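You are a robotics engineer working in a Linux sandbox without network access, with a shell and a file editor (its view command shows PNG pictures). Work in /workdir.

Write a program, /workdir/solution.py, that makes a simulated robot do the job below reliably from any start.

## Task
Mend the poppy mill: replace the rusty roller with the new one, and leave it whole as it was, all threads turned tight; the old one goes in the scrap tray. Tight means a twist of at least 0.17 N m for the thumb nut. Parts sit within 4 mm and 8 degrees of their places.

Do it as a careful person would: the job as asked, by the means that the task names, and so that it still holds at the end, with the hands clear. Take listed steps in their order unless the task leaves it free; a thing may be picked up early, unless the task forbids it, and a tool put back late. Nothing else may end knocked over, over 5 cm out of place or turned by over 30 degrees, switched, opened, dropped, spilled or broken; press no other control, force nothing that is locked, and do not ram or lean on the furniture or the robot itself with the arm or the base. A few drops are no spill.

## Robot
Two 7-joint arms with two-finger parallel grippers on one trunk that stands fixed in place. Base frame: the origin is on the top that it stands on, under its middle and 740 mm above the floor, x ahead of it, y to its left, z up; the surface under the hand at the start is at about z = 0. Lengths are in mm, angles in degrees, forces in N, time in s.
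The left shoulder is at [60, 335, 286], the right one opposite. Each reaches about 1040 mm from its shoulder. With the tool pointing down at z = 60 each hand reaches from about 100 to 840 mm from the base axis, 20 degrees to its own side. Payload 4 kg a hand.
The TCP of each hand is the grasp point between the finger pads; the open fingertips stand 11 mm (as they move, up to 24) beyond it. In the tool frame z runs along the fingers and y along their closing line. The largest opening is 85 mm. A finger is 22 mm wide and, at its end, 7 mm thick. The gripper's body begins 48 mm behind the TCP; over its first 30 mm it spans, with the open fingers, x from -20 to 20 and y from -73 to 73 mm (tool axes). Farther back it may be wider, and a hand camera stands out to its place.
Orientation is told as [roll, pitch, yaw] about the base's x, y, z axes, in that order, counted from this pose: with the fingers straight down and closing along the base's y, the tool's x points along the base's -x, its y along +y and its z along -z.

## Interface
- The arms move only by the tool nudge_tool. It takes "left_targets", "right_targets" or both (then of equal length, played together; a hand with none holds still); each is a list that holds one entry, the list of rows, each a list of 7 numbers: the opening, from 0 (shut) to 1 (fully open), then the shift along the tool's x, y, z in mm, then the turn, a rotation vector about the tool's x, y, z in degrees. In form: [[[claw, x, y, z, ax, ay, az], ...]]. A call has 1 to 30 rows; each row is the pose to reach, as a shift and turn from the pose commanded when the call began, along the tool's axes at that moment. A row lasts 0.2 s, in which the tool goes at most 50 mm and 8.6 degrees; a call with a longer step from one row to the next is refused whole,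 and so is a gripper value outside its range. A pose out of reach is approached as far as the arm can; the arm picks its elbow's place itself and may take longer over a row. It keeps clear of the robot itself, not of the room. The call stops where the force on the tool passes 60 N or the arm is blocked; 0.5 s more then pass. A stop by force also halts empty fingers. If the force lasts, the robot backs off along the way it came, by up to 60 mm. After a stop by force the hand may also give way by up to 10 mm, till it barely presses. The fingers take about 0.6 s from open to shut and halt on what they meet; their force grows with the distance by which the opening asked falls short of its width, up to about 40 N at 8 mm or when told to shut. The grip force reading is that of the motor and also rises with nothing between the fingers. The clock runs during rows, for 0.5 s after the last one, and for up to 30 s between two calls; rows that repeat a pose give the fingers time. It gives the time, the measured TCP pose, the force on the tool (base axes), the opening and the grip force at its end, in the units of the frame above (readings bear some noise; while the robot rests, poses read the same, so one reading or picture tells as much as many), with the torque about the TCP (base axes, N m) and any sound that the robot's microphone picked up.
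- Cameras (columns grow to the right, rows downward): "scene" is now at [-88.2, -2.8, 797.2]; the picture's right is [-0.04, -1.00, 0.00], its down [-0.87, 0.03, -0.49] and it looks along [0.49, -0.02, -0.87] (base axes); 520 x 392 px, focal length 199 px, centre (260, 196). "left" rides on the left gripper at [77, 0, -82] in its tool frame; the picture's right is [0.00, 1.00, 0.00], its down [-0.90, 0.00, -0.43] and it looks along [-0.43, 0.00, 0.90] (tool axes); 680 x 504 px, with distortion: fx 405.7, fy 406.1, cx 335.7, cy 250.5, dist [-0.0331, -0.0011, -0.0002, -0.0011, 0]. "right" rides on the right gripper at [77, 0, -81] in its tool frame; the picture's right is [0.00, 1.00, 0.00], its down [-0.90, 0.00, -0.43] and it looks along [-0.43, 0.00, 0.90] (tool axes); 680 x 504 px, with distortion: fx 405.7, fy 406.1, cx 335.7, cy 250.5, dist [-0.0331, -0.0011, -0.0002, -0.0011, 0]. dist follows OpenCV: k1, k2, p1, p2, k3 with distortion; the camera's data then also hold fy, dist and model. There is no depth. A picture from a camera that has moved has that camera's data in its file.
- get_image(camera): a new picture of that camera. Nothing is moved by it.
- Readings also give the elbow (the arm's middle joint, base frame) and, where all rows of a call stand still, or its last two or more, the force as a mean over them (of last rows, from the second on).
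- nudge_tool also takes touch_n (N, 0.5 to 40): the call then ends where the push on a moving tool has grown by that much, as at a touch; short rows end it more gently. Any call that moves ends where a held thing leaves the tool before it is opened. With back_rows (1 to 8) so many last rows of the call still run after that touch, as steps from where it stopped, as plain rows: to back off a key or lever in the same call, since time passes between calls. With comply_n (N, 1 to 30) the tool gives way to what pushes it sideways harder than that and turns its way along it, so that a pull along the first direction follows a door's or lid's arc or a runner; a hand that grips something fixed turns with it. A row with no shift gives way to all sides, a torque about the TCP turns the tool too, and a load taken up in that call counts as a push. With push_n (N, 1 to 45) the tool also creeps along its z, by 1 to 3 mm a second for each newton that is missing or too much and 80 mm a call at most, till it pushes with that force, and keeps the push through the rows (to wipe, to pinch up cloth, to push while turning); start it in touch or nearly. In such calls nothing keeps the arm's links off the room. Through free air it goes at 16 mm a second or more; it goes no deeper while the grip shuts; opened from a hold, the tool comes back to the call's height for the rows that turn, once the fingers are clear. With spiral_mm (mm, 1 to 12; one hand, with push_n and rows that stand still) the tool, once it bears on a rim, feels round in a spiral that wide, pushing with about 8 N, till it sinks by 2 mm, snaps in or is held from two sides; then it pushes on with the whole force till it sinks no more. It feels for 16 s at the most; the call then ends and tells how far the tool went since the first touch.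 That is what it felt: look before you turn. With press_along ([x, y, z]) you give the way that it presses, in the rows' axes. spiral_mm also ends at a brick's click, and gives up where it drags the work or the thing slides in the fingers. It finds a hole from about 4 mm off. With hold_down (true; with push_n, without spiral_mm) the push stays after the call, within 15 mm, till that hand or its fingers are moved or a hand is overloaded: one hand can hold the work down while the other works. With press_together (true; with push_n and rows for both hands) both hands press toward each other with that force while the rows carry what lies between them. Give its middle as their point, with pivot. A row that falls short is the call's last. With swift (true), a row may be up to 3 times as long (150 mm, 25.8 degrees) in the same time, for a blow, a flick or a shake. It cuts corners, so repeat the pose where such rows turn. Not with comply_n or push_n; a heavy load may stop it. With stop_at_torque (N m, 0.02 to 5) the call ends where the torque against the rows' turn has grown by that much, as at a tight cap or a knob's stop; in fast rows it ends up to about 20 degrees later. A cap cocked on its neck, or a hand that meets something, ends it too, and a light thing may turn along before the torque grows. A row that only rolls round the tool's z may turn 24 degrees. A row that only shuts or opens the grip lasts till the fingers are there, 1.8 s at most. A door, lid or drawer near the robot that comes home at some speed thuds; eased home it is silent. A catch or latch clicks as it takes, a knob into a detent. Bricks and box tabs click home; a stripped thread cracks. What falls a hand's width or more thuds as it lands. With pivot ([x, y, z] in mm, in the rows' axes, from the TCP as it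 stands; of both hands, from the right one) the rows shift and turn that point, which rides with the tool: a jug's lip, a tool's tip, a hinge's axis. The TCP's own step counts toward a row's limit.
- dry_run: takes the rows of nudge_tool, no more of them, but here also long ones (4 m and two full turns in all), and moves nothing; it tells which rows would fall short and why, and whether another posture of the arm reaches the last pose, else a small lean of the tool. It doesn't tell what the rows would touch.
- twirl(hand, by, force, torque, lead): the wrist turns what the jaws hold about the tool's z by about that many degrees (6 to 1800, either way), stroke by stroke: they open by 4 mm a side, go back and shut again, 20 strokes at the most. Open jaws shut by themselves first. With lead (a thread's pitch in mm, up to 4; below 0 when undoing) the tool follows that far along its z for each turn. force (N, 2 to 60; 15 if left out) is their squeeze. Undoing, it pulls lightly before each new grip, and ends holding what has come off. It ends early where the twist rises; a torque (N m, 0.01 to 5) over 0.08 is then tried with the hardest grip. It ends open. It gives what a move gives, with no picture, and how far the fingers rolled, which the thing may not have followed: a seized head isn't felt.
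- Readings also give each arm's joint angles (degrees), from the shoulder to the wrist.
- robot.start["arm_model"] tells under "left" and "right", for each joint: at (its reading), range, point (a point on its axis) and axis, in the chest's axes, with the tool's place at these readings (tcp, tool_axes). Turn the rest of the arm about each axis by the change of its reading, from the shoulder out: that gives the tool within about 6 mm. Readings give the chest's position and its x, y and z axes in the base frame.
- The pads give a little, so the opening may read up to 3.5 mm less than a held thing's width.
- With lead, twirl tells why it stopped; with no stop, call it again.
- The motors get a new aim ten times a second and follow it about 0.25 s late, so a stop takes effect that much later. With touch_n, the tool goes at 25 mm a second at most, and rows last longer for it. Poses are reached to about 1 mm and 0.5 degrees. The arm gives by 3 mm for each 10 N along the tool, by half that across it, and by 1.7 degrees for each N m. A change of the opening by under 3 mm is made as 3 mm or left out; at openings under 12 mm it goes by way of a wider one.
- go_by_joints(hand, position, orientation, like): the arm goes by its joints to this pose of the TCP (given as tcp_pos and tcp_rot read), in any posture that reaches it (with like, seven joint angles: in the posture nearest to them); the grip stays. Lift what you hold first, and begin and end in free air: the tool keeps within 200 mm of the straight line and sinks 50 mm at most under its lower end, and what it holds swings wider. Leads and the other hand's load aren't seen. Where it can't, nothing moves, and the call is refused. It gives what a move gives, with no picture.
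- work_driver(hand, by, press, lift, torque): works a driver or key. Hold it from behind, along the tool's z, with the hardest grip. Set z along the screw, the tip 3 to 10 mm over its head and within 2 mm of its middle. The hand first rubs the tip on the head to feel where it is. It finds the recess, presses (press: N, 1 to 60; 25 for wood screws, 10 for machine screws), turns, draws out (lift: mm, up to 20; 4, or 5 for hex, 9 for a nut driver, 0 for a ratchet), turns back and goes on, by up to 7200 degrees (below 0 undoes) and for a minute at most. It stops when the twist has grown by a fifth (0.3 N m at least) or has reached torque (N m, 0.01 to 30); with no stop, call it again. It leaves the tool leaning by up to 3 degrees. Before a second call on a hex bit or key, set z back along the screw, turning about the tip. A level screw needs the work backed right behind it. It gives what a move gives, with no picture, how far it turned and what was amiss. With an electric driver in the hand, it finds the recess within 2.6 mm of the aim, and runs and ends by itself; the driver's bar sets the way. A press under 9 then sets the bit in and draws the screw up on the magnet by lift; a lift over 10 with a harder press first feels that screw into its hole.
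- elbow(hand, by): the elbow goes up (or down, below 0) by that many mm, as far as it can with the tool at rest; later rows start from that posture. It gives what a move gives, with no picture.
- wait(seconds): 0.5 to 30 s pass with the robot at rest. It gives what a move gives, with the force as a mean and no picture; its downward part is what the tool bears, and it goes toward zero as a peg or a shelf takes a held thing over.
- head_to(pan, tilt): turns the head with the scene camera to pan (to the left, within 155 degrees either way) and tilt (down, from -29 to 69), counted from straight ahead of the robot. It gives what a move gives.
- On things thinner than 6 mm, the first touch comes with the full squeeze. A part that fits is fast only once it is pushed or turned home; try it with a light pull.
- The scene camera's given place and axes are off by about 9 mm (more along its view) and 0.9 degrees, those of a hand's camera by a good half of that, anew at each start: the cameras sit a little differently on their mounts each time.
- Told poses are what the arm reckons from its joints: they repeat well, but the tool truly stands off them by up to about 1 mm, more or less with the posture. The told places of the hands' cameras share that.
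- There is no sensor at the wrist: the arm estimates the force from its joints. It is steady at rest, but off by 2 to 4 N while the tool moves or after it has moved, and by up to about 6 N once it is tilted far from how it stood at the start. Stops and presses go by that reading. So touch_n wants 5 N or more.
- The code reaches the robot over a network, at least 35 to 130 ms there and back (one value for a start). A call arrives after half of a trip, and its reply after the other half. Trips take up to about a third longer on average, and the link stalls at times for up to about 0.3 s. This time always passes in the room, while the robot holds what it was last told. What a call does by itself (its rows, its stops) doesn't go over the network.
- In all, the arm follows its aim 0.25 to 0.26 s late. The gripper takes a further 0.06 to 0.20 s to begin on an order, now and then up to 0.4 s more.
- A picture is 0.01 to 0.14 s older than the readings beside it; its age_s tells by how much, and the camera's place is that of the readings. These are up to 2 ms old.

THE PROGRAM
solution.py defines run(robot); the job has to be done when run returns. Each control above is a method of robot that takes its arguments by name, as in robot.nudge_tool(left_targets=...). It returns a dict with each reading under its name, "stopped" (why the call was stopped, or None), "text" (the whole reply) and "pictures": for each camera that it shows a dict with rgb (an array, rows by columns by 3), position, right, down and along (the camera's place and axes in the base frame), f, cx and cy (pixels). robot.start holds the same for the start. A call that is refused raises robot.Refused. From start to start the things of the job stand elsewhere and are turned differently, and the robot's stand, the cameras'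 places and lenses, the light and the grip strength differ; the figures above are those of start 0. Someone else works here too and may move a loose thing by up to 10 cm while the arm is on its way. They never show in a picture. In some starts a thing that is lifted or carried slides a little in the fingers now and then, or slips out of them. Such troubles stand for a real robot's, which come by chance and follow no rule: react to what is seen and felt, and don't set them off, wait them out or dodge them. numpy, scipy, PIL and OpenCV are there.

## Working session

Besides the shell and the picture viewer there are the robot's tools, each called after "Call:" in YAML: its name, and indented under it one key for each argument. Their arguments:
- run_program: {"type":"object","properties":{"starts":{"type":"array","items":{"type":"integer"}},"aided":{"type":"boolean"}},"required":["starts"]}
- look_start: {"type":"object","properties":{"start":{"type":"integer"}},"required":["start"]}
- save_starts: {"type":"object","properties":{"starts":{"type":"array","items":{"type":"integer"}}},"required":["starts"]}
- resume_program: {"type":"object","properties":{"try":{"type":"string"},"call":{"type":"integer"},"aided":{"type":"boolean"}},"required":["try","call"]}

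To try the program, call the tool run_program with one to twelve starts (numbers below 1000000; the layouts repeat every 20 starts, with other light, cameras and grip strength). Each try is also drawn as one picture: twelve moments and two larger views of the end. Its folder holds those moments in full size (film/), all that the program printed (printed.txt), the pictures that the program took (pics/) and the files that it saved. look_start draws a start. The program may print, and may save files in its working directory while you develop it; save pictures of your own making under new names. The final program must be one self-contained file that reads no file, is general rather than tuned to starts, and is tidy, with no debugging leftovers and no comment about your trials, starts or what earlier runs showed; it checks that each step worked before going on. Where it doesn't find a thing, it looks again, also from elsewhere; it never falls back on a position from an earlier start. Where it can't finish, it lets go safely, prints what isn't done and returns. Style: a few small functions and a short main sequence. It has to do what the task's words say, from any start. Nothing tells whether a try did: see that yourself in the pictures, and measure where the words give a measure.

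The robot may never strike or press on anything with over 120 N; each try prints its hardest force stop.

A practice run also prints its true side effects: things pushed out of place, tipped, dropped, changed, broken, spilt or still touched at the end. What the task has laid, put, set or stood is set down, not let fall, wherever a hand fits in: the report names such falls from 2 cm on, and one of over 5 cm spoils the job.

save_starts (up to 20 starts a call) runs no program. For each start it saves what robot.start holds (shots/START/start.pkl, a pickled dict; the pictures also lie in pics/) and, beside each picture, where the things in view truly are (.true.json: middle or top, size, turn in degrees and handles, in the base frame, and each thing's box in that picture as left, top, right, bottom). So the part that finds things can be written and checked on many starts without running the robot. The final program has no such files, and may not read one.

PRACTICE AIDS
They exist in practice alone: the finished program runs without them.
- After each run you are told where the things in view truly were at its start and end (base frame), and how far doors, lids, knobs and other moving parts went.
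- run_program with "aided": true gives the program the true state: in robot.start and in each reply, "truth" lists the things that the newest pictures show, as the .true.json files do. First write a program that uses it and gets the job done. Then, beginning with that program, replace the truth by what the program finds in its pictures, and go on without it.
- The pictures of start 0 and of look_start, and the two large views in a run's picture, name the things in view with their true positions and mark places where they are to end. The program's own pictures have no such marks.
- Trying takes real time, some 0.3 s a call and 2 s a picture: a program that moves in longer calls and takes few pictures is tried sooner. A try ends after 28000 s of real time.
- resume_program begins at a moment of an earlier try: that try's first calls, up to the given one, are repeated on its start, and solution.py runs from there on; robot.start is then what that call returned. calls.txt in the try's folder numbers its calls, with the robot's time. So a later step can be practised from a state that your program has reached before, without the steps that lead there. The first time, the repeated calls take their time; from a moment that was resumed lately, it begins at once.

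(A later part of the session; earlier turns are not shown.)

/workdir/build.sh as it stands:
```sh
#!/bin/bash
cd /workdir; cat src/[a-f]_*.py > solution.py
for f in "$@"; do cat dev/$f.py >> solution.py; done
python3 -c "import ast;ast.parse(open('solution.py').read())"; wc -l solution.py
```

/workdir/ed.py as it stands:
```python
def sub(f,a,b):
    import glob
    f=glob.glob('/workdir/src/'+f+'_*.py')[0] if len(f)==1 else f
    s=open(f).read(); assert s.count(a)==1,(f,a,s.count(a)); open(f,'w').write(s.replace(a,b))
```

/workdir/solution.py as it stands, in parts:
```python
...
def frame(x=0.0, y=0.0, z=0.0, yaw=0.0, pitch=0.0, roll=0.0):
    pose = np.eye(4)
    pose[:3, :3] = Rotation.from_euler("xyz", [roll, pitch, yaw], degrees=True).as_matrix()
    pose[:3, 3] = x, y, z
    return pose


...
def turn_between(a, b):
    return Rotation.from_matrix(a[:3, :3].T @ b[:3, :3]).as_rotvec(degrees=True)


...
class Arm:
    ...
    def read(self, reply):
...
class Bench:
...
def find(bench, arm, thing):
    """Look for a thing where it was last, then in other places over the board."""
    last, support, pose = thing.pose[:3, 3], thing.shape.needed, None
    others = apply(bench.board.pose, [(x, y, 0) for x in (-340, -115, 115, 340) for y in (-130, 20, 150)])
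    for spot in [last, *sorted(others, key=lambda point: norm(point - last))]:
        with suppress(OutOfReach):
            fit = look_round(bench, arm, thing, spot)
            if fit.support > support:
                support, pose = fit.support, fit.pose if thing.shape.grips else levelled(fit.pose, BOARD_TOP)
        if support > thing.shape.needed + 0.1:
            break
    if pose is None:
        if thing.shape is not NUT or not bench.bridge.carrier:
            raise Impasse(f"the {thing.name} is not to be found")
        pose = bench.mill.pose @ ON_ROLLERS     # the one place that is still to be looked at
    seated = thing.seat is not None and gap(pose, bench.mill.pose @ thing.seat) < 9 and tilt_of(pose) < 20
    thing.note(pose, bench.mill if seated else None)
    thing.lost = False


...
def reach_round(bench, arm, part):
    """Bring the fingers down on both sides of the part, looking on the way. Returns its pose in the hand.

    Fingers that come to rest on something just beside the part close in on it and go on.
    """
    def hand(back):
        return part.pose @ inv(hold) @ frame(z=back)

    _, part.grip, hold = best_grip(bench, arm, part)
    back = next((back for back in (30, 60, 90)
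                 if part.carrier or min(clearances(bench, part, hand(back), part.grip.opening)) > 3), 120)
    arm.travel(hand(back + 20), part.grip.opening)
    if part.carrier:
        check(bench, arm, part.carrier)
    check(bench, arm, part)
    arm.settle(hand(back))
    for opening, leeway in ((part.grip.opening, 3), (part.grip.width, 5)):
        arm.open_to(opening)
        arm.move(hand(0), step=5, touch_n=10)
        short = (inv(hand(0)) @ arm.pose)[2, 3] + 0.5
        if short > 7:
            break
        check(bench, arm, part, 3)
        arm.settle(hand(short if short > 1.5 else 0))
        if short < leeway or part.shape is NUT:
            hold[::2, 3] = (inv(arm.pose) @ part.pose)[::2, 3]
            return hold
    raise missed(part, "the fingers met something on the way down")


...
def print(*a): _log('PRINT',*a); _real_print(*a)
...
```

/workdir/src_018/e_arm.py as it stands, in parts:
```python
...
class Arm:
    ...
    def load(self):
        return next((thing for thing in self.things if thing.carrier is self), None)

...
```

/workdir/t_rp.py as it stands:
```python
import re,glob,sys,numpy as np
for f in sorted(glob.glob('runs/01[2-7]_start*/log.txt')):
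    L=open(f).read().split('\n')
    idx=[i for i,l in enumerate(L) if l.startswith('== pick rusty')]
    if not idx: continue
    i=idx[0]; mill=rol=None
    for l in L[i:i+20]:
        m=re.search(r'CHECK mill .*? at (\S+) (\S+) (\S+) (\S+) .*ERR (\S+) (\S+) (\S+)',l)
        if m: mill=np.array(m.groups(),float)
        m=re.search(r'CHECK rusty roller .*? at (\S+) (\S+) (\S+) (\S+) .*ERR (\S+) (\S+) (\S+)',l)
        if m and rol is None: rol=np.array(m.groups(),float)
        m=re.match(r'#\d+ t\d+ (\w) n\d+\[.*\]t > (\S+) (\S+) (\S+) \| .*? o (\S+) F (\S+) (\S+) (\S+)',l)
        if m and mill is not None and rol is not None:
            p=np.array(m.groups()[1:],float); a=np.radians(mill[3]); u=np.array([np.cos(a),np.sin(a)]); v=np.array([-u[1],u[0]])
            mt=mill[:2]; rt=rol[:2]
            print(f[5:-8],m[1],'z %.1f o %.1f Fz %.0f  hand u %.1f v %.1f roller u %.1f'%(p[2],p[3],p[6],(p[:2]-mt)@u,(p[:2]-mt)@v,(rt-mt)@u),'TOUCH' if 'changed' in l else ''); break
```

```bash
cd /workdir; cat ev.py | head -30; python3 ev.py 018 | cut -c1-220 | head -70; sed -i 's/01\[2-7\]/018/' t_rp.py; grep -h -A12 "== pick rusty" runs/018_start60[0-9]/log.txt | grep "\]t >" | grep -v "\[0.0 " | awk '{print $14,$15,$16,$20,$21,$22,$23,$24,$25, $35}'
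```

```text
# event summary: python3 ev.py 012 [starts]
import sys,re,glob
for f in sorted(glob.glob(f'/workdir/runs/{sys.argv[1]}_start*/log.txt')):
    n=f.split('start')[1].split('/')[0]
    if sys.argv[2:] and n not in sys.argv[2:]: continue
    o=[]
    for l in open(f):
        l=l.strip()
        m=re.match(r'FIND (.*?) s(\d+) (.*) at (\S+) (\S+) (\S+) .*?(?:ERR (\S+) (\S+) (\S+))? ?(tilt\S+)? cpu',l)
        if m and int(m[2])>14: o.append('F%s s%s(%.0f,%.0f,%.0f)e%s %s'%('' if 'nut' in m[1] else ' '+m[1],m[2],*map(float,m.group(4,5,6)),'%.0f'%sum(float(x)**2 for x in m.group(7,8,9))**.5 if m[7] else '?',(m[10] or '')[4:]))
        elif l.startswith('DROPPED'): o.append('DROP')
        elif l.startswith('TWIST'): o.append(l.replace(', ',' ').replace('0.','.'))
        elif l.startswith('K '): o.append(l[:5])
        elif 'dev drop' in l: pass
        elif l.startswith('PRINT'):
            k=[k for k in ('not where','not come up','met something','slipped','no way','fell short','not sit','not go into','in the way','mended','Traceback') if k in l]
            o.append('!'+('' if 'nut' in l[:22] else l.split(':')[0].split()[-1]+' ')+k[0] if k else l[:90])
        elif l.startswith('== install'): o.append('inst')
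        elif l.startswith('END'): o.append(l)
    print(n,'; '.join(o))
600 inst; inst; inst; inst; inst; !tray. mended; END rt1924 cpu59
601 inst; inst; inst; inst; inst; !tray. mended; END rt1906 cpu62
602 inst; inst; inst; inst; inst; !tray. mended; END rt2123 cpu75
603 !roller slipped; F rusty roller s38(373,-209,35)e? ; !roller not where; F tray s42(331,-313,14)e? ; inst; !bridge not where; F bridge s54(255,243,14)e? ; inst; inst; inst; inst; !hopper fell short; inst; !tray. mende
604 inst; inst; inst; inst; inst; !tray. mended; END rt1947 cpu62
605 inst; inst; inst; inst; inst; !tray. mended; END rt2074 cpu68
606 !hopper slipped; F hopper s27(510,-85,32)e? ; !hopper not where; F hopper s32(510,-84,32)e? ; F hopper s37(444,-159,14)e? ; inst; inst; inst; inst; inst; !hopper slipped; F hopper s90(445,-154,14)e? ; inst; !tray. me
607 inst; inst; inst; inst; inst; !tray. mended; END rt2134 cpu60
608 inst; inst; inst; inst; inst; !tray. mended; END rt2096 cpu68
609 inst; inst; inst; inst; !hopper not where; F hopper s71(480,-211,14)e? ; inst; !tray. mended; END rt1998 cpu87
610 !roller slipped; F rusty roller s39(313,-217,31)e? ; !roller not where; F new roller s47(477,192,31)e? ; inst; inst; !nut not where; F s63(428,-223,26)e? ; inst; !nut not where; F s76(288,-229,26)e? ; F s81(429,-198,
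611 inst; inst; inst; inst; inst; !tray. mended; END rt1977 cpu67
109.9 | 0.1 44.4 F -2 -1 5 J 
109.8 | 0.3 44.4 F -2 0 4 J 
109.9 | 0.1 44.5 F -1 -2 3 J 
109.7 | 0.1 44.4 F -0 2 1 J 
66.9 | 11.7 44.9 F -1 0 -1 J 
112.2 | -0.4 44.8 F -4 1 9 J 
112.3 | -0.3 44.8 F -1 -2 -1 J row
109.7 | -0.3 44.3 F -1 -2 4 J 
110.1 | 0.2 44.5 F -1 -1 3 J 
112.4 | -0.4 45.0 F 0 0 2 J row
109.6 | 0.1 40.0 F 0 1 3 J 
109.7 | 0.0 44.5 F 1 0 5 J 
```

View /workdir/runs/018_start609/film.png

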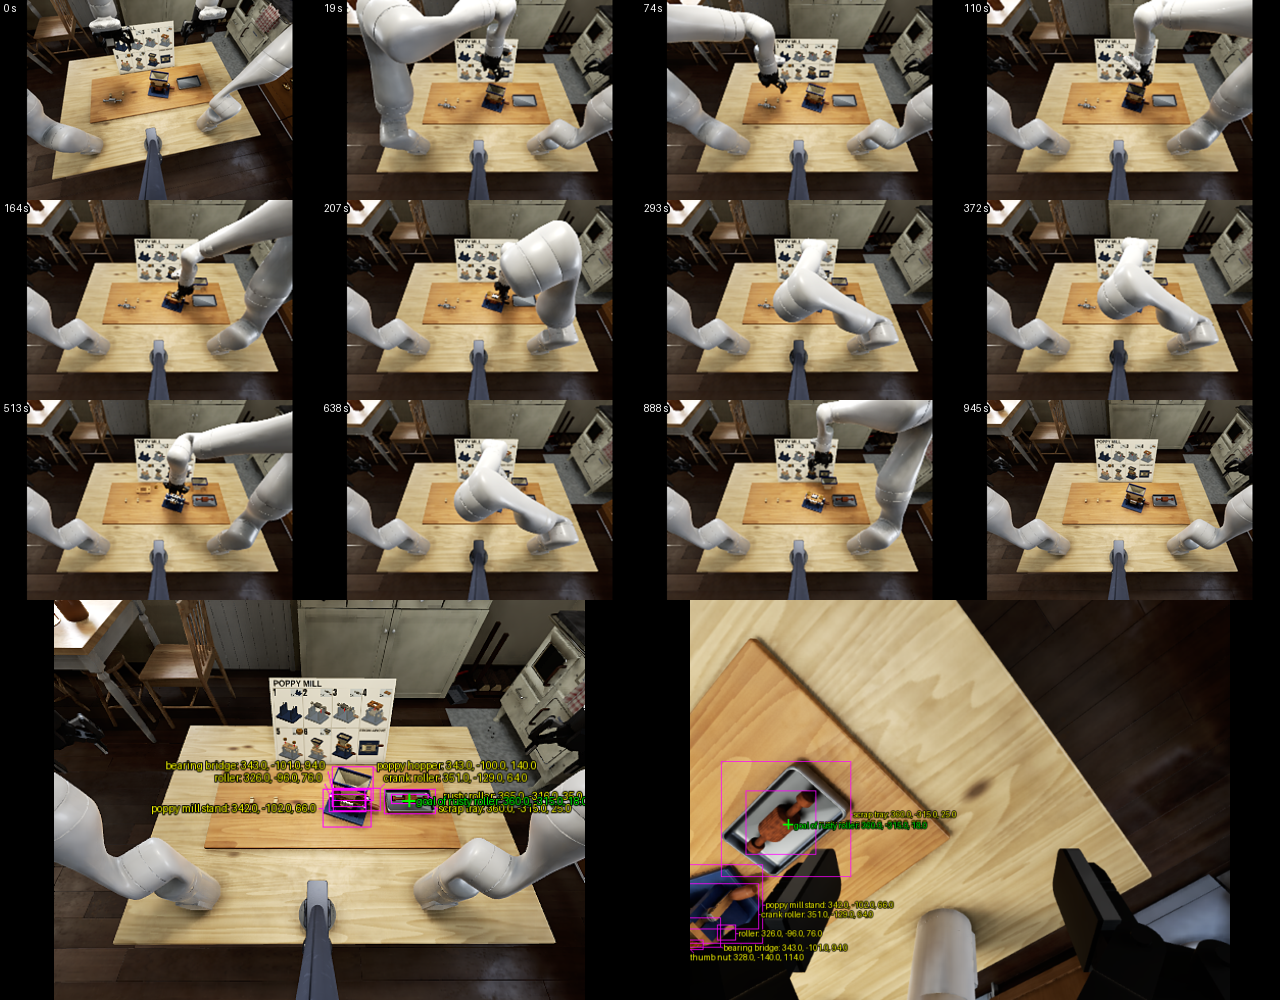

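```bash
cd /workdir && grep "hopper" runs/018_start609/log.txt | sed 's/ cpu.*//' | cut -c1-160; python3 lv.py 018/603 'fell short' 8 6 | cut -c1-190; for s in 603 610; do python3 lv.py 018/$s 'slipped' 9 0 | cut -c1-150; done
```

```text
== pick hopper rt226
   CHECK hopper s17 98 at 343.4 -100.4 97.0 -110.3 0.0 0.0 moved -0.1 0.0 0.0 0.0 
   CHECK hopper s18 92 at 343.3 -100.4 97.0 -110.3 0.0 0.0 moved 0.1 -0.1 0.0 0.0 
== park hopper rt250
   CHECK hopper s19 99 at 472.5 -281.0 14.0 -90.6 0.0 0.0 moved 0.8 0.3 0.0 -0.1 
== pick hopper rt1804
   CHECK hopper s68 39 at 472.5 -281.0 14.0 -90.6 0.0 0.0 moved -0.0 0.0 0.0 -0.0 
PRINT On the way to install the hopper: the hopper is not where it was
   FIND hopper s71 1:96/4 00 31 98 97 r97/0 00 29 at 479.7 -211.0 14.0 90.3 0.0 0.0 moved -70.1 6.4 0.0 -179.1 
== pick hopper rt1890
   CHECK hopper s72 99 at 479.1 -211.1 14.0 90.3 0.0 0.0 moved -0.1 0.6 0.0 0.1 
   CHECK hopper s73 99 at 479.5 -210.5 14.0 90.4 0.0 0.0 moved 0.6 -0.4 0.0 0.0 
== install hopper rt1928
   CHECK hopper s74 96 at 343.5 -102.8 152.3 -110.5 0.0 0.0 moved 0.6 0.4 0.0 -0.0 
   CHECK hopper s77 99 at 343.0 -101.5 97.0 -110.4 -0.5 0.1 moved 0.2 0.0 -0.0 0.0 
   CHECK hopper s81 90 at 335.3 -66.8 148.5 -68.6 -0.3 0 moved 0.2 0.4 -3 -0.1 
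   CHECK mill s82 77 at 334.9 -67 14 -69 0 0 moved 0.7 0.3 0 -0.2 
#478 r c0.0 z24 > 334.7 -67.4 210.3 y-69 o57.6 F -1 1 -2 
#479 r c0.0 z-0 > 334.5 -66.4 211.5 y-69 o58.0 F -1 1 -3 
#480 r c0.0 z1 > 335.6 -66.3 210.1 y-69 o58.0 F 0 1 -2 
#481 r c0.0 z34t > 334.5 -66.7 187.0 y-69 o58.0 F -1 1 -1 TOUCH
#482 r c0.0 z0ps > 333.9 -72.2 188.1 y-69 o58.0 F 4 5 7 the right tool went since the first touch: [-0.8, -5.4, 1.1]
#483 r c0.0 z-30 > 329.9 -75.7 212.4 y-69 o58.0 F 0 1 -3 
PRINT On the way to install the hopper: the right arm fell short
#484 l c1.0 z0 > 320.4 569.9 300.1 y-140 o85.2 F 1 0 -2 
== park hopper rt2366
#485 r c0.0 z-58 > 330.1 -75.4 271.0 y-69 o58.0 F -1 2 -3 
#486 r go_by > 438.1 -363.4 270.5 y89 o58.0 F 0 1 -2 J -3 12 2 100 -0 68 -85
#487 r c0.0 z143 > 437.3 -364.4 127.8 y88 o58.0 F 0 1 -2 
#488 r c0.0 z0 > 438.6 -363.7 127.6 y89 o58.0 F -1 1 -3 
#216 r c0.5 z-0 > 313.2 -75.5 109.5 y-0,10,-159 o44.4 F -1 2 2 
#217 r c0.5 z-1 > 312.2 -75.8 109.8 y0,10,-159 o44.9 F 1 1 0 
#218 r c0.5 z-0 > 312.4 -75.5 109.8 y0,10,-159 o44.4 F -1 -1 0 
#219 r c0.0 z0 > 312.8 -75.2 109.8 y-0,10,-159 o40.0 F -1 1 2 
#220 r c0.0 z-28t > 313.1 -75.1 138.0 y-0,10,-159 o40.0 F -1 1 -6 
== scrap rusty roller rt1025
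#221 r c0.0 z-91 > 312.6 -75.2 230.8 y-0,10,-159 o40.0 F 0 0 -5 
#222 r c0.0 z0 > 313.8 -74.6 229.7 y-159 o40.0 F 1 1 -4 
#223 r go_by > 338.6 -162.8 234.1 y-167 o0.0 F 1 2 -1 J 26 8 -5 113 0 60 -19 stopped (right hand): the held thing left the tool; the commanded pose is
PRINT On the way to scrap the rusty roller: it slipped out of the fingers
#230 r c0.5 z-0 > 375.8 -41.4 109.9 y-0,10,-154 o44.4 F -1 3 2 
#231 r c0.5 z-0 > 374.9 -42.7 109.6 y0,10,-153 o44.8 F 1 2 0 
#232 r c0.5 z-1 > 374.7 -42.3 109.7 y-0,10,-153 o44.8 F 0 1 -2 
#233 r c0.0 z0 > 375.4 -42.7 109.6 y-0,10,-153 o40.0 F -2 0 -3 
#234 r c0.0 z-28t > 375.1 -43.2 137.6 y-0,10,-153 o40.0 F 0 1 -6 
== scrap rusty roller rt1055
#235 r c0.0 z-91 > 374.3 -43.1 230.3 y-0,10,-153 o40.0 F 0 1 -6 
#236 r c0.0 z0 > 375.2 -43.1 230.1 y-153 o40.0 F 1 0 -7 
#237 r go_by > 392.7 -139.1 238.7 y-162 o0.0 F 0 -2 -1 J 27 14 -2 103 -1 62 -10 stopped (right hand): the held thing left the tool; the commanded pose
PRINT On the way to scrap the rusty roller: it slipped out of the fingers
```

```bash
cd /workdir && python3 - <<'E'
import cv2,numpy as np,pickle
ims=[]
for n in (2,3,4,5,69,70):
    d=pickle.load(open('runs/018_start609/s%03d.pkl'%n,'rb')); ims.append(cv2.resize(cv2.imdecode(d['rgb'],1),(544,403)))
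cv2.imwrite('pics/m.png',np.vstack([np.hstack(ims[:3]),np.hstack(ims[3:])]))
E
```

```text
(no output)
```

View /workdir/pics/m.png

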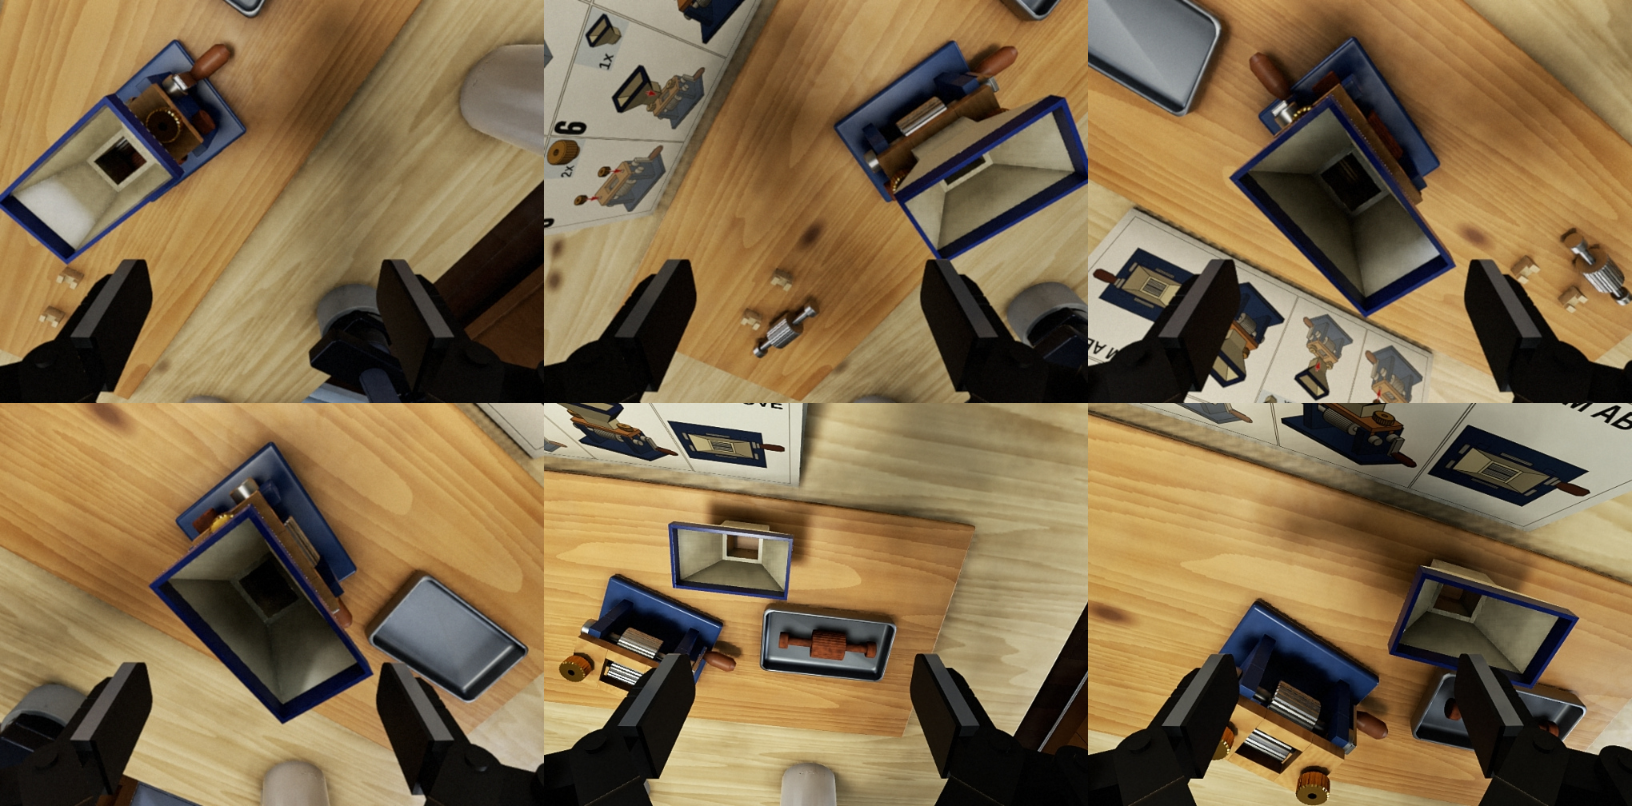

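```bash
cd /workdir && python3 lv.py 018/603 'fell short' 0 16 | tail -10 | cut -c1-150; for s in 604 605 606 607 608; do grep -A14 "== pick rusty" runs/018_start$s/log.txt | grep -q " 112\.[0-9] |" && python3 lv.py 018/$s '== pick rusty' 0 18 | tail -13 | cut -c1-130; done; grep -h "slipped" runs/01[1678]_start*/printed.txt | sort | uniq -c
```

```text
#489 r c0.0 z-0 > 437.0 -363.5 128.2 y89 o58.0 F -1 1 -3 
#490 r c0.0 z0 > 437.7 -364.0 127.3 y89 o58.0 F 0 1 -2 
#491 r c0.0 z35t > 438.2 -364.2 103.8 y89 o58.0 F 0 1 0 TOUCH
#492 r c0.0 z-30 > 438.6 -364.5 134.2 y88 o58.0 F -2 1 -2 
   CHECK hopper s83 99 at 438.9 -364.1 44.5 88.5 0 -0.2 moved 0.1 0 -4 0 
#494 r c0.0 z2 > 437.3 -363.4 131.4 y89 o58.0 F -1 0 -3 
#495 r c0.0 z-0 > 437.3 -363.5 132.4 y89 o58.0 F -1 0 -3 
#496 r c0.0 z1 > 438.6 -364.5 130.8 y89 o58.0 F 1 1 -3 
#497 r c0.0 z34t > 438.3 -364.0 104.0 y89 o58.0 F -1 0 -1 TOUCH
#498 r c1.0 z0 > 438.3 -364.0 104.0 y89 o85.2 F -1 0 -2 
   CHECK rusty roller s34 67 at 359.1 -72.2 76 169.6 10 0 moved 1 0 0.2 0.1 
#224 r c0.5 z19 > 348.4 -69.9 138.1 y0,10,170 o44.8 F -2 0 2 
#225 r c0.5 z30t > 352.5 -70.8 112.2 y-0,10,170 o44.8 F -4 1 9 
   CHECK rusty roller s35 78 at 359.3 -72.3 76 169.7 10 0 moved -0.2 0.1 0 0.1 
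#227 r c0.5 z-0 > 352.4 -70.7 112.4 y0,10,170 o44.8 F -5 1 10 
#228 r c0.5 z-0 > 352.8 -70.7 112.4 y-0,10,170 o44.8 F -6 0 10 
#229 r c0.5 z0 > 354.3 -71.7 109.4 y0,10,170 o40.0 F -1 1 1 
#230 r c0.5 z1t > 353.9 -71.7 109.3 y0,10,170 o40.0 F 0 -1 1 
   CHECK rusty roller s36 53 at 359.4 -72 76 169.9 10 0 moved -0.1 -0.3 0 0.1 
#232 r c0.5 z1 > 353.9 -71.1 108.1 y-0,10,170 o40.0 F 0 0 2 
#233 r c0.0 z0 > 353.9 -71.1 108.1 y-0,10,170 o40.0 F 0 0 2 
#234 r c0.0 z-28t > 353.6 -70.5 136.0 y-0,10,170 o40.0 F 0 1 -2 
== scrap rusty roller rt1004
   CHECK rusty roller s34 84 at 362.1 20.9 76 -173.8 10 0 moved -0.2 0.1 0 0.2 
#221 r c0.5 z19 > 351.1 19.2 137.9 y-0,10,-174 o44.8 F -1 -1 0 
#222 r c0.5 z30t > 356.2 21.0 112.3 y-0,10,-174 o44.8 F -1 -2 -1 TOUCH
   CHECK rusty roller s35 76 at 362.3 20.8 76 -173.9 10 0 moved -0.2 0.2 0 -0.1 
#224 r c0.5 z-0 > 355.8 20.7 113.0 y0,10,-174 o44.8 F -1 1 -1 
#225 r c0.5 z0 > 355.8 20.0 112.9 y0,10,-174 o44.8 F 0 1 -1 
#226 r c0.5 z0 > 355.8 20.3 113.0 y0,10,-174 o40.0 F 0 1 -1 
#227 r c0.5 z5t > 356.7 20.1 108.1 y0,10,-174 o40.0 F 0 2 -1 
   CHECK rusty roller s36 49 at 362.1 20.5 76 -173.9 10 0 moved 0.2 0.2 0 0 
#229 r c0.0 z0 > 356.6 20.0 108.2 y0,10,-174 o40.0 F 0 1 -1 
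#230 r c0.0 z-28t > 356.4 19.4 136.0 y0,10,-174 o40.0 F -1 -1 -5 
== scrap rusty roller rt1023
#231 r c0.0 z-91 > 356.4 19.1 228.5 y0,10,-174 o40.0 F -2 0 -4 
   CHECK rusty roller s34 80 at 330.7 -9.4 76 163.9 10 0 moved -0.2 -0.1 0 0 
#217 r c0.5 z20 > 320.2 -6.1 137.9 y-0,10,164 o45.0 F 1 0 1 
#218 r c0.5 z30t > 324.8 -6.9 112.4 y-0,10,164 o45.0 F 0 0 2 TOUCH
   CHECK rusty roller s35 57 at 330.4 -9.5 76 163.9 10 0 moved 0.3 0.2 0.1 0.1 
#220 r c0.5 z-1 > 324.3 -7.5 112.4 y0,10,164 o45.0 F 0 0 2 
#221 r c0.5 z0 > 324.3 -7.7 112.3 y0,10,164 o40.0 F 0 0 2 
#222 r c0.5 z4t > 324.2 -7.2 109.6 y0,10,164 o40.0 F 0 1 3 
   CHECK rusty roller s36 45 at 330.6 -8.9 76 164.2 10 0 moved 0 -0.7 0 0.2 
#224 r c0.5 z-0 > 325.1 -8.0 109.5 y0,10,164 o40.0 F 0 2 2 
#225 r c0.5 z-1 > 324.8 -7.5 110.3 y-0,10,164 o40.0 F 0 0 1 
#226 r c0.5 z0 > 325.0 -7.2 110.3 y0,10,164 o40.0 F 0 -3 1 
#227 r c0.0 z0 > 325.0 -7.3 110.4 y0,10,164 o40.0 F 0 -1 2 
#228 r c0.0 z-28t > 325.1 -7.1 138.8 y0,10,164 o40.0 F -1 0 -2 
      1 On the way to install the hopper: it slipped out of the fingers
      1 On the way to install the new roller: it slipped out of the fingers
      1 On the way to park the hopper: it slipped out of the fingers
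      3 On the way to scrap the rusty roller: it slipped out of the fingers
      2 The thumb nut: it slipped out of the fingers
```

```bash
cd /workdir && grep -h "twirl" runs/018_start*/log.txt | sed 's/.* J [-0-9 ]*//' | cut -c1-200 | sed 's/[0-9]\+/N/g' | sort | uniq -c; grep -h "twirl" runs/018_start*/log.txt | grep -o "rolled[^;]*" | grep -o "[0-9]\+" | tr '\n' ' '; echo; grep -il "crack" runs/018_start*/log.txt; grep -h -o "sound[^;]*\|heard[^;]*" runs/018_start*/log.txt | cut -c1-80 | sort | uniq -c; head -c 600 runs/018_start600/calls.txt; ls runs/018_start600 | grep -v pkl
```

```text
      2 fingers rolled: N.N strokes: N
     24 fingers rolled: N.N strokes: N stopped: the twist at the wrist rose to the torque asked for
380 0 4 390 0 4 365 0 4 365 0 4 496 0 6 400 0 5 389 0 4 400 0 4 365 0 4 349 0 4 395 0 5 438 0 6 561 0 9 21 0 2 374 0 4 563 0 10 280 0 4 380 0 4 329 0 4 339 0 4 364 0 5 399 0 4 405 0 5 405 0 5 374 0 5 374 0 4 
1 1.1 s head_to
2 1.2 s get_image
3 7.0 s nudge_tool
4 11.9 s go_by_joints
5 19.9 s go_by_joints
6 20.0 s get_image
7 25.1 s go_by_joints
8 25.3 s get_image
9 27.8 s go_by_joints
10 27.9 s get_image
11 32.6 s go_by_joints
12 33.6 s nudge_tool
13 33.8 s get_image
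14 35.0 s nudge_tool
15 44.7 s go_by_joints
16 45.7 s nudge_tool
17 45.9 s get_image
18 50.0 s nudge_tool
19 55.3 s go_by_joints
20 55.4 s get_image
21 67.4 s go_by_joints
22 68.4 s nudge_tool
23 68.6 s get_image
24 69.7 s nudge_tool
25 71.8 s go_by_joints
26 72.8 s nudge_tool
27 72.9 s get_image
28 77.4 s nudge_tool
29 81.3 s go_by_jocalls.txt
film
film.png
log.txt
pics
printed.txt
solution.py
```

```bash
cd /workdir && python3 - <<'E'
from ed import sub
sub('f','hand(short if short > 1.5 else 0)','hand(short if short > 2.5 else 0)')
sub('f','''    seated = thing.seat is not None and gap''','''    twins = [pose @ frame(yaw=yaw) for yaw in thing.shape.yaws]
    pose = min(twins, key=lambda twin: norm(turn_between(twin, thing.pose)))
    seated = thing.seat is not None and gap''')
E
./build.sh; python3 - <<'E'
import ast,re,collections
s=open('/workdir/solution.py').read(); t=ast.parse(s)
c=collections.Counter(re.findall(r'[A-Za-z_]\w*',s))
names=set()
for n in ast.walk(t):
    if isinstance(n,(ast.FunctionDef,ast.ClassDef)): names.add(n.name)
    elif isinstance(n,ast.Name) and isinstance(n.ctx,ast.Store): names.add(n.id)
    elif isinstance(n,ast.Attribute) and isinstance(n.ctx,ast.Store): names.add(n.attr)
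    elif isinstance(n,ast.alias): names.add(n.asname or n.name)
print('once:',[n for n in names if c[n]<2])
for f in ast.walk(t):
    if isinstance(f,ast.FunctionDef):
        used={n.id for n in ast.walk(f) if isinstance(n,ast.Name) and isinstance(n.ctx,ast.Load)}
        u=[a.arg for a in f.args.args if a.arg not in used and a.arg!='self']+[n.id for n in ast.walk(f) if isinstance(n,ast.Name) and isinstance(n.ctx,ast.Store) and n.id not in used and n.id!='_']
        if u: print(f.name,u)
print(max((f.end_lineno-f.lineno,f.name) for f in ast.walk(t) if isinstance(f,ast.FunctionDef)), max(map(len,s.split('\n'))))
print(re.findall(r'truth|open\(|pickle|print\(.*',s))
E
(timeout 280 python3 dev/mock.py 13 7 | tail -2 | cut -c1-330) & (X=hop timeout 400 python3 dev/mock.py 9 | tail -2 | cut -c1-330); wait
```

```text
1227 solution.py
once: ['__post_init__']
(27, 'reach_round') 120
['print(f"On the way to {deliver.__name__} the {part.name}: {trouble}")', 'print(f"The {arm.name} arm could not withdraw: {trouble}")', 'print("The mill is mended, and the rusty roller is in the scrap tray.")', 'print(f"Stopped: {trouble}. Not done: {\', \'.join(undone)}.")']
The mill is mended, and the rusty roller is in the scrap tray.
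13 END [('bridge', '-0 0 68 0'), ('hopper', '-0 0 83 -0'), ('mb nut', '41 0 104 65'), ('mb nut', '-41 0 104 65'), ('roller', '-0 -17 62 90')] rusty -0 0 21 90
```

```bash
cd /workdir && grep -a "PRINT\|HOPPER\|^==\|END" /tmp/mock9/log.txt | cut -c1-110 | tail -32; cat dev/hop.py
```

```text
== calibrate rt2
== calibrate rt21
== pick hopper rt32
HOPPER tilt 0 -> 83
PRINT On the way to park the hopper: dev drop


# ================= dev: hopper drop tests =================
_rng=np.random.default_rng(int(_time.time()*1000)%100000); _LIMIT=1900
def _fall(bench,arm,part):
    part.note(part.pose,None); part.lost=True; part.done=None; arm.open_to(part.grip.opening); arm.robot.wait(seconds=2); _log('DROPPED',part.name,'rt%d'%(_time.time()-_T0)); raise Trouble('dev drop')
_park=park; _install=install; _n=[0]
def _drop(bench,arm,part):
    _n[0]+=1; a=bench.mill.pose@part.seat; b=free_spot(bench,arm,part); k=_rng.choice([0,_rng.uniform(0,.3),_rng.uniform(.3,1),1])
    g=frame(*((1-k)*a+k*b)[:2,3],_rng.uniform(130,185),yaw_of(a)+k*wrap(yaw_of(b)-yaw_of(a))+(k>0)*_rng.uniform(-60,60))@inv(part.place)
    arm.travel(g@frame(pitch=_rng.normal(0,3),roll=_rng.normal(0,3))); _log('K',k); _fall(bench,arm,part)
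def park(bench,arm,part):
    if not _n[0]: _drop(bench,arm,part)
    return _park(bench,arm,part)
def install(bench,arm,part):
    if _n[0]<3 and _time.time()-_T0<1100: _drop(bench,arm,part)
    return _install(bench,arm,part)
def to_do(bench): return [] if bench.hopper.done is install else [(install if _n[0] else park,bench.hopper)]
```

```bash
cd /workdir && grep -a -c go_by /tmp/mock9/log.txt; sed -n '/dev drop/,$p' /tmp/mock9/log.txt | grep -a go_by | cut -c1-60 | head -40; ls -la --time-style=full-iso /tmp/mock9/s0*.pkl | awk '{print $7,$9}' | sort | tail -22 | cut -c1-8,19-
```

```text
46
#64 t101 r go_by > 365.0 -80.8 280.0 | 0.0 0.0 -140.2 o 85.0
#66 t105 r go_by > 219.2 -3.1 210.0 | 0.0 0.0 -128.2 o 85.0 
#70 t111 r go_by > 301.7 -157.0 210.0 | 0.0 0.0 -128.2 o 85.
#74 t117 r go_by > 406.7 -150.9 280.0 | 0.0 0.0 -152.0 o 85.
#76 t121 r go_by > 251.5 -143.7 280.0 | 0.0 0.0 -135.0 o 85.
#78 t125 r go_by > 271.9 -0.5 243.9 | 0.0 0.0 -134.0 o 85.0 
#80 t129 r go_by > 387.0 -111.6 243.9 | 0.0 0.0 -134.0 o 85.
#83 t134 r go_by > 399.1 88.4 280.0 | 0.0 0.0 -128.7 o 85.0 
#85 t138 r go_by > 538.3 -154.4 280.0 | 0.0 0.0 -159.3 o 85.
#87 t142 r go_by > 385.6 -21.3 210.0 | 0.0 0.0 -146.3 o 85.0
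#91 t148 r go_by > 474.4 -154.3 210.0 | 0.0 0.0 -146.3 o 85.
#95 t154 r go_by > 242.1 92.7 280.0 | 0.0 0.0 -113.1 o 85.0 
#97 t158 r go_by > 261.3 11.1 245.1 | 0.0 0.0 -131.7 o 85.0 
#99 t162 r go_by > 334.2 -147.6 245.1 | 0.0 0.0 -131.7 o 85.
#102 t167 r go_by > 320.0 -570.0 300.0 | 0.0 0.0 140.0 o 85.
#103 t171 l go_by > 536.0 49.6 280.0 | 0.0 0.0 149.1 o 85.0 
#105 t175 l go_by > 446.9 9.7 271.1 | 0.0 0.0 130.8 o 85.0 F
#107 t179 l go_by > 325.8 -95.0 271.1 | 0.0 0.0 130.8 o 85.0
#110 t184 l go_by > 416.7 202.7 300.0 | 0.0 0.0 159.7 o 85.0
#111 t188 l go_by > 320.0 570.0 300.0 | 0.0 0.0 -140.0 o 85.
#112 t192 r go_by > 409.7 -395.1 280.0 | 0.0 0.0 170.3 o 85.
#114 t196 r go_by > 408.3 -95.1 264.0 | 0.0 0.0 -156.3 o 85.
#116 t200 r go_by > 472.5 -241.6 264.0 | 0.0 0.0 -156.3 o 85
#119 t205 r go_by > 307.4 -414.9 280.0 | 0.0 0.0 162.1 o 85.
#121 t209 r go_by > 238.5 -129.7 252.6 | 0.0 0.0 -148.1 o 85
#123 t213 r go_by > 323.0 -265.6 252.6 | 0.0 0.0 -148.1 o 85
#126 t218 r go_by > 540.0 -393.7 280.0 | 0.0 0.0 173.0 o 85.
#129 t223 r go_by > 320.0 -570.0 300.0 | 0.0 0.0 140.0 o 85.
#130 t227 l go_by > 410.1 285.8 280.0 | 0.0 0.0 172.0 o 85.0
23:18:04 /tmp/mock9/s052.pkl
23:18:04 /tmp/mock9/s053.pkl
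23:18:05 /tmp/mock9/s054.pkl
23:18:06 /tmp/mock9/s055.pkl
23:18:07 /tmp/mock9/s056.pkl
23:18:07 /tmp/mock9/s057.pkl
23:18:08 /tmp/mock9/s058.pkl
23:18:09 /tmp/mock9/s059.pkl
23:18:10 /tmp/mock9/s060.pkl
23:18:10 /tmp/mock9/s061.pkl
23:18:11 /tmp/mock9/s062.pkl
23:18:12 /tmp/mock9/s063.pkl
23:18:12 /tmp/mock9/s064.pkl
23:18:13 /tmp/mock9/s065.pkl
23:18:13 /tmp/mock9/s066.pkl
23:18:14 /tmp/mock9/s067.pkl
23:18:15 /tmp/mock9/s068.pkl
23:18:15 /tmp/mock9/s069.pkl
23:18:16 /tmp/mock9/s070.pkl
23:18:16 /tmp/mock9/s071.pkl
23:18:17 /tmp/mock9/s072.pkl
23:18:18 /tmp/mock9/s073.pkl
```

```bash
cd /workdir && ./build.sh && cp -r src src_019; tail -12 solution.py
```

```text
1227 solution.py

def run(robot):
    bench = None
    try:
        bench = Bench(robot)
        mend(bench)
        print("The mill is mended, and the rusty roller is in the scrap tray.")
    except (Trouble, Impasse, robot.Refused) as trouble:
        undone = [f"{deliver.__name__} the {part.name}" for deliver, part in to_do(bench)] if bench else ["all of it"]
        print(f"Stopped: {trouble}. Not done: {', '.join(undone)}.")
    if bench:
        withdraw(bench)
```

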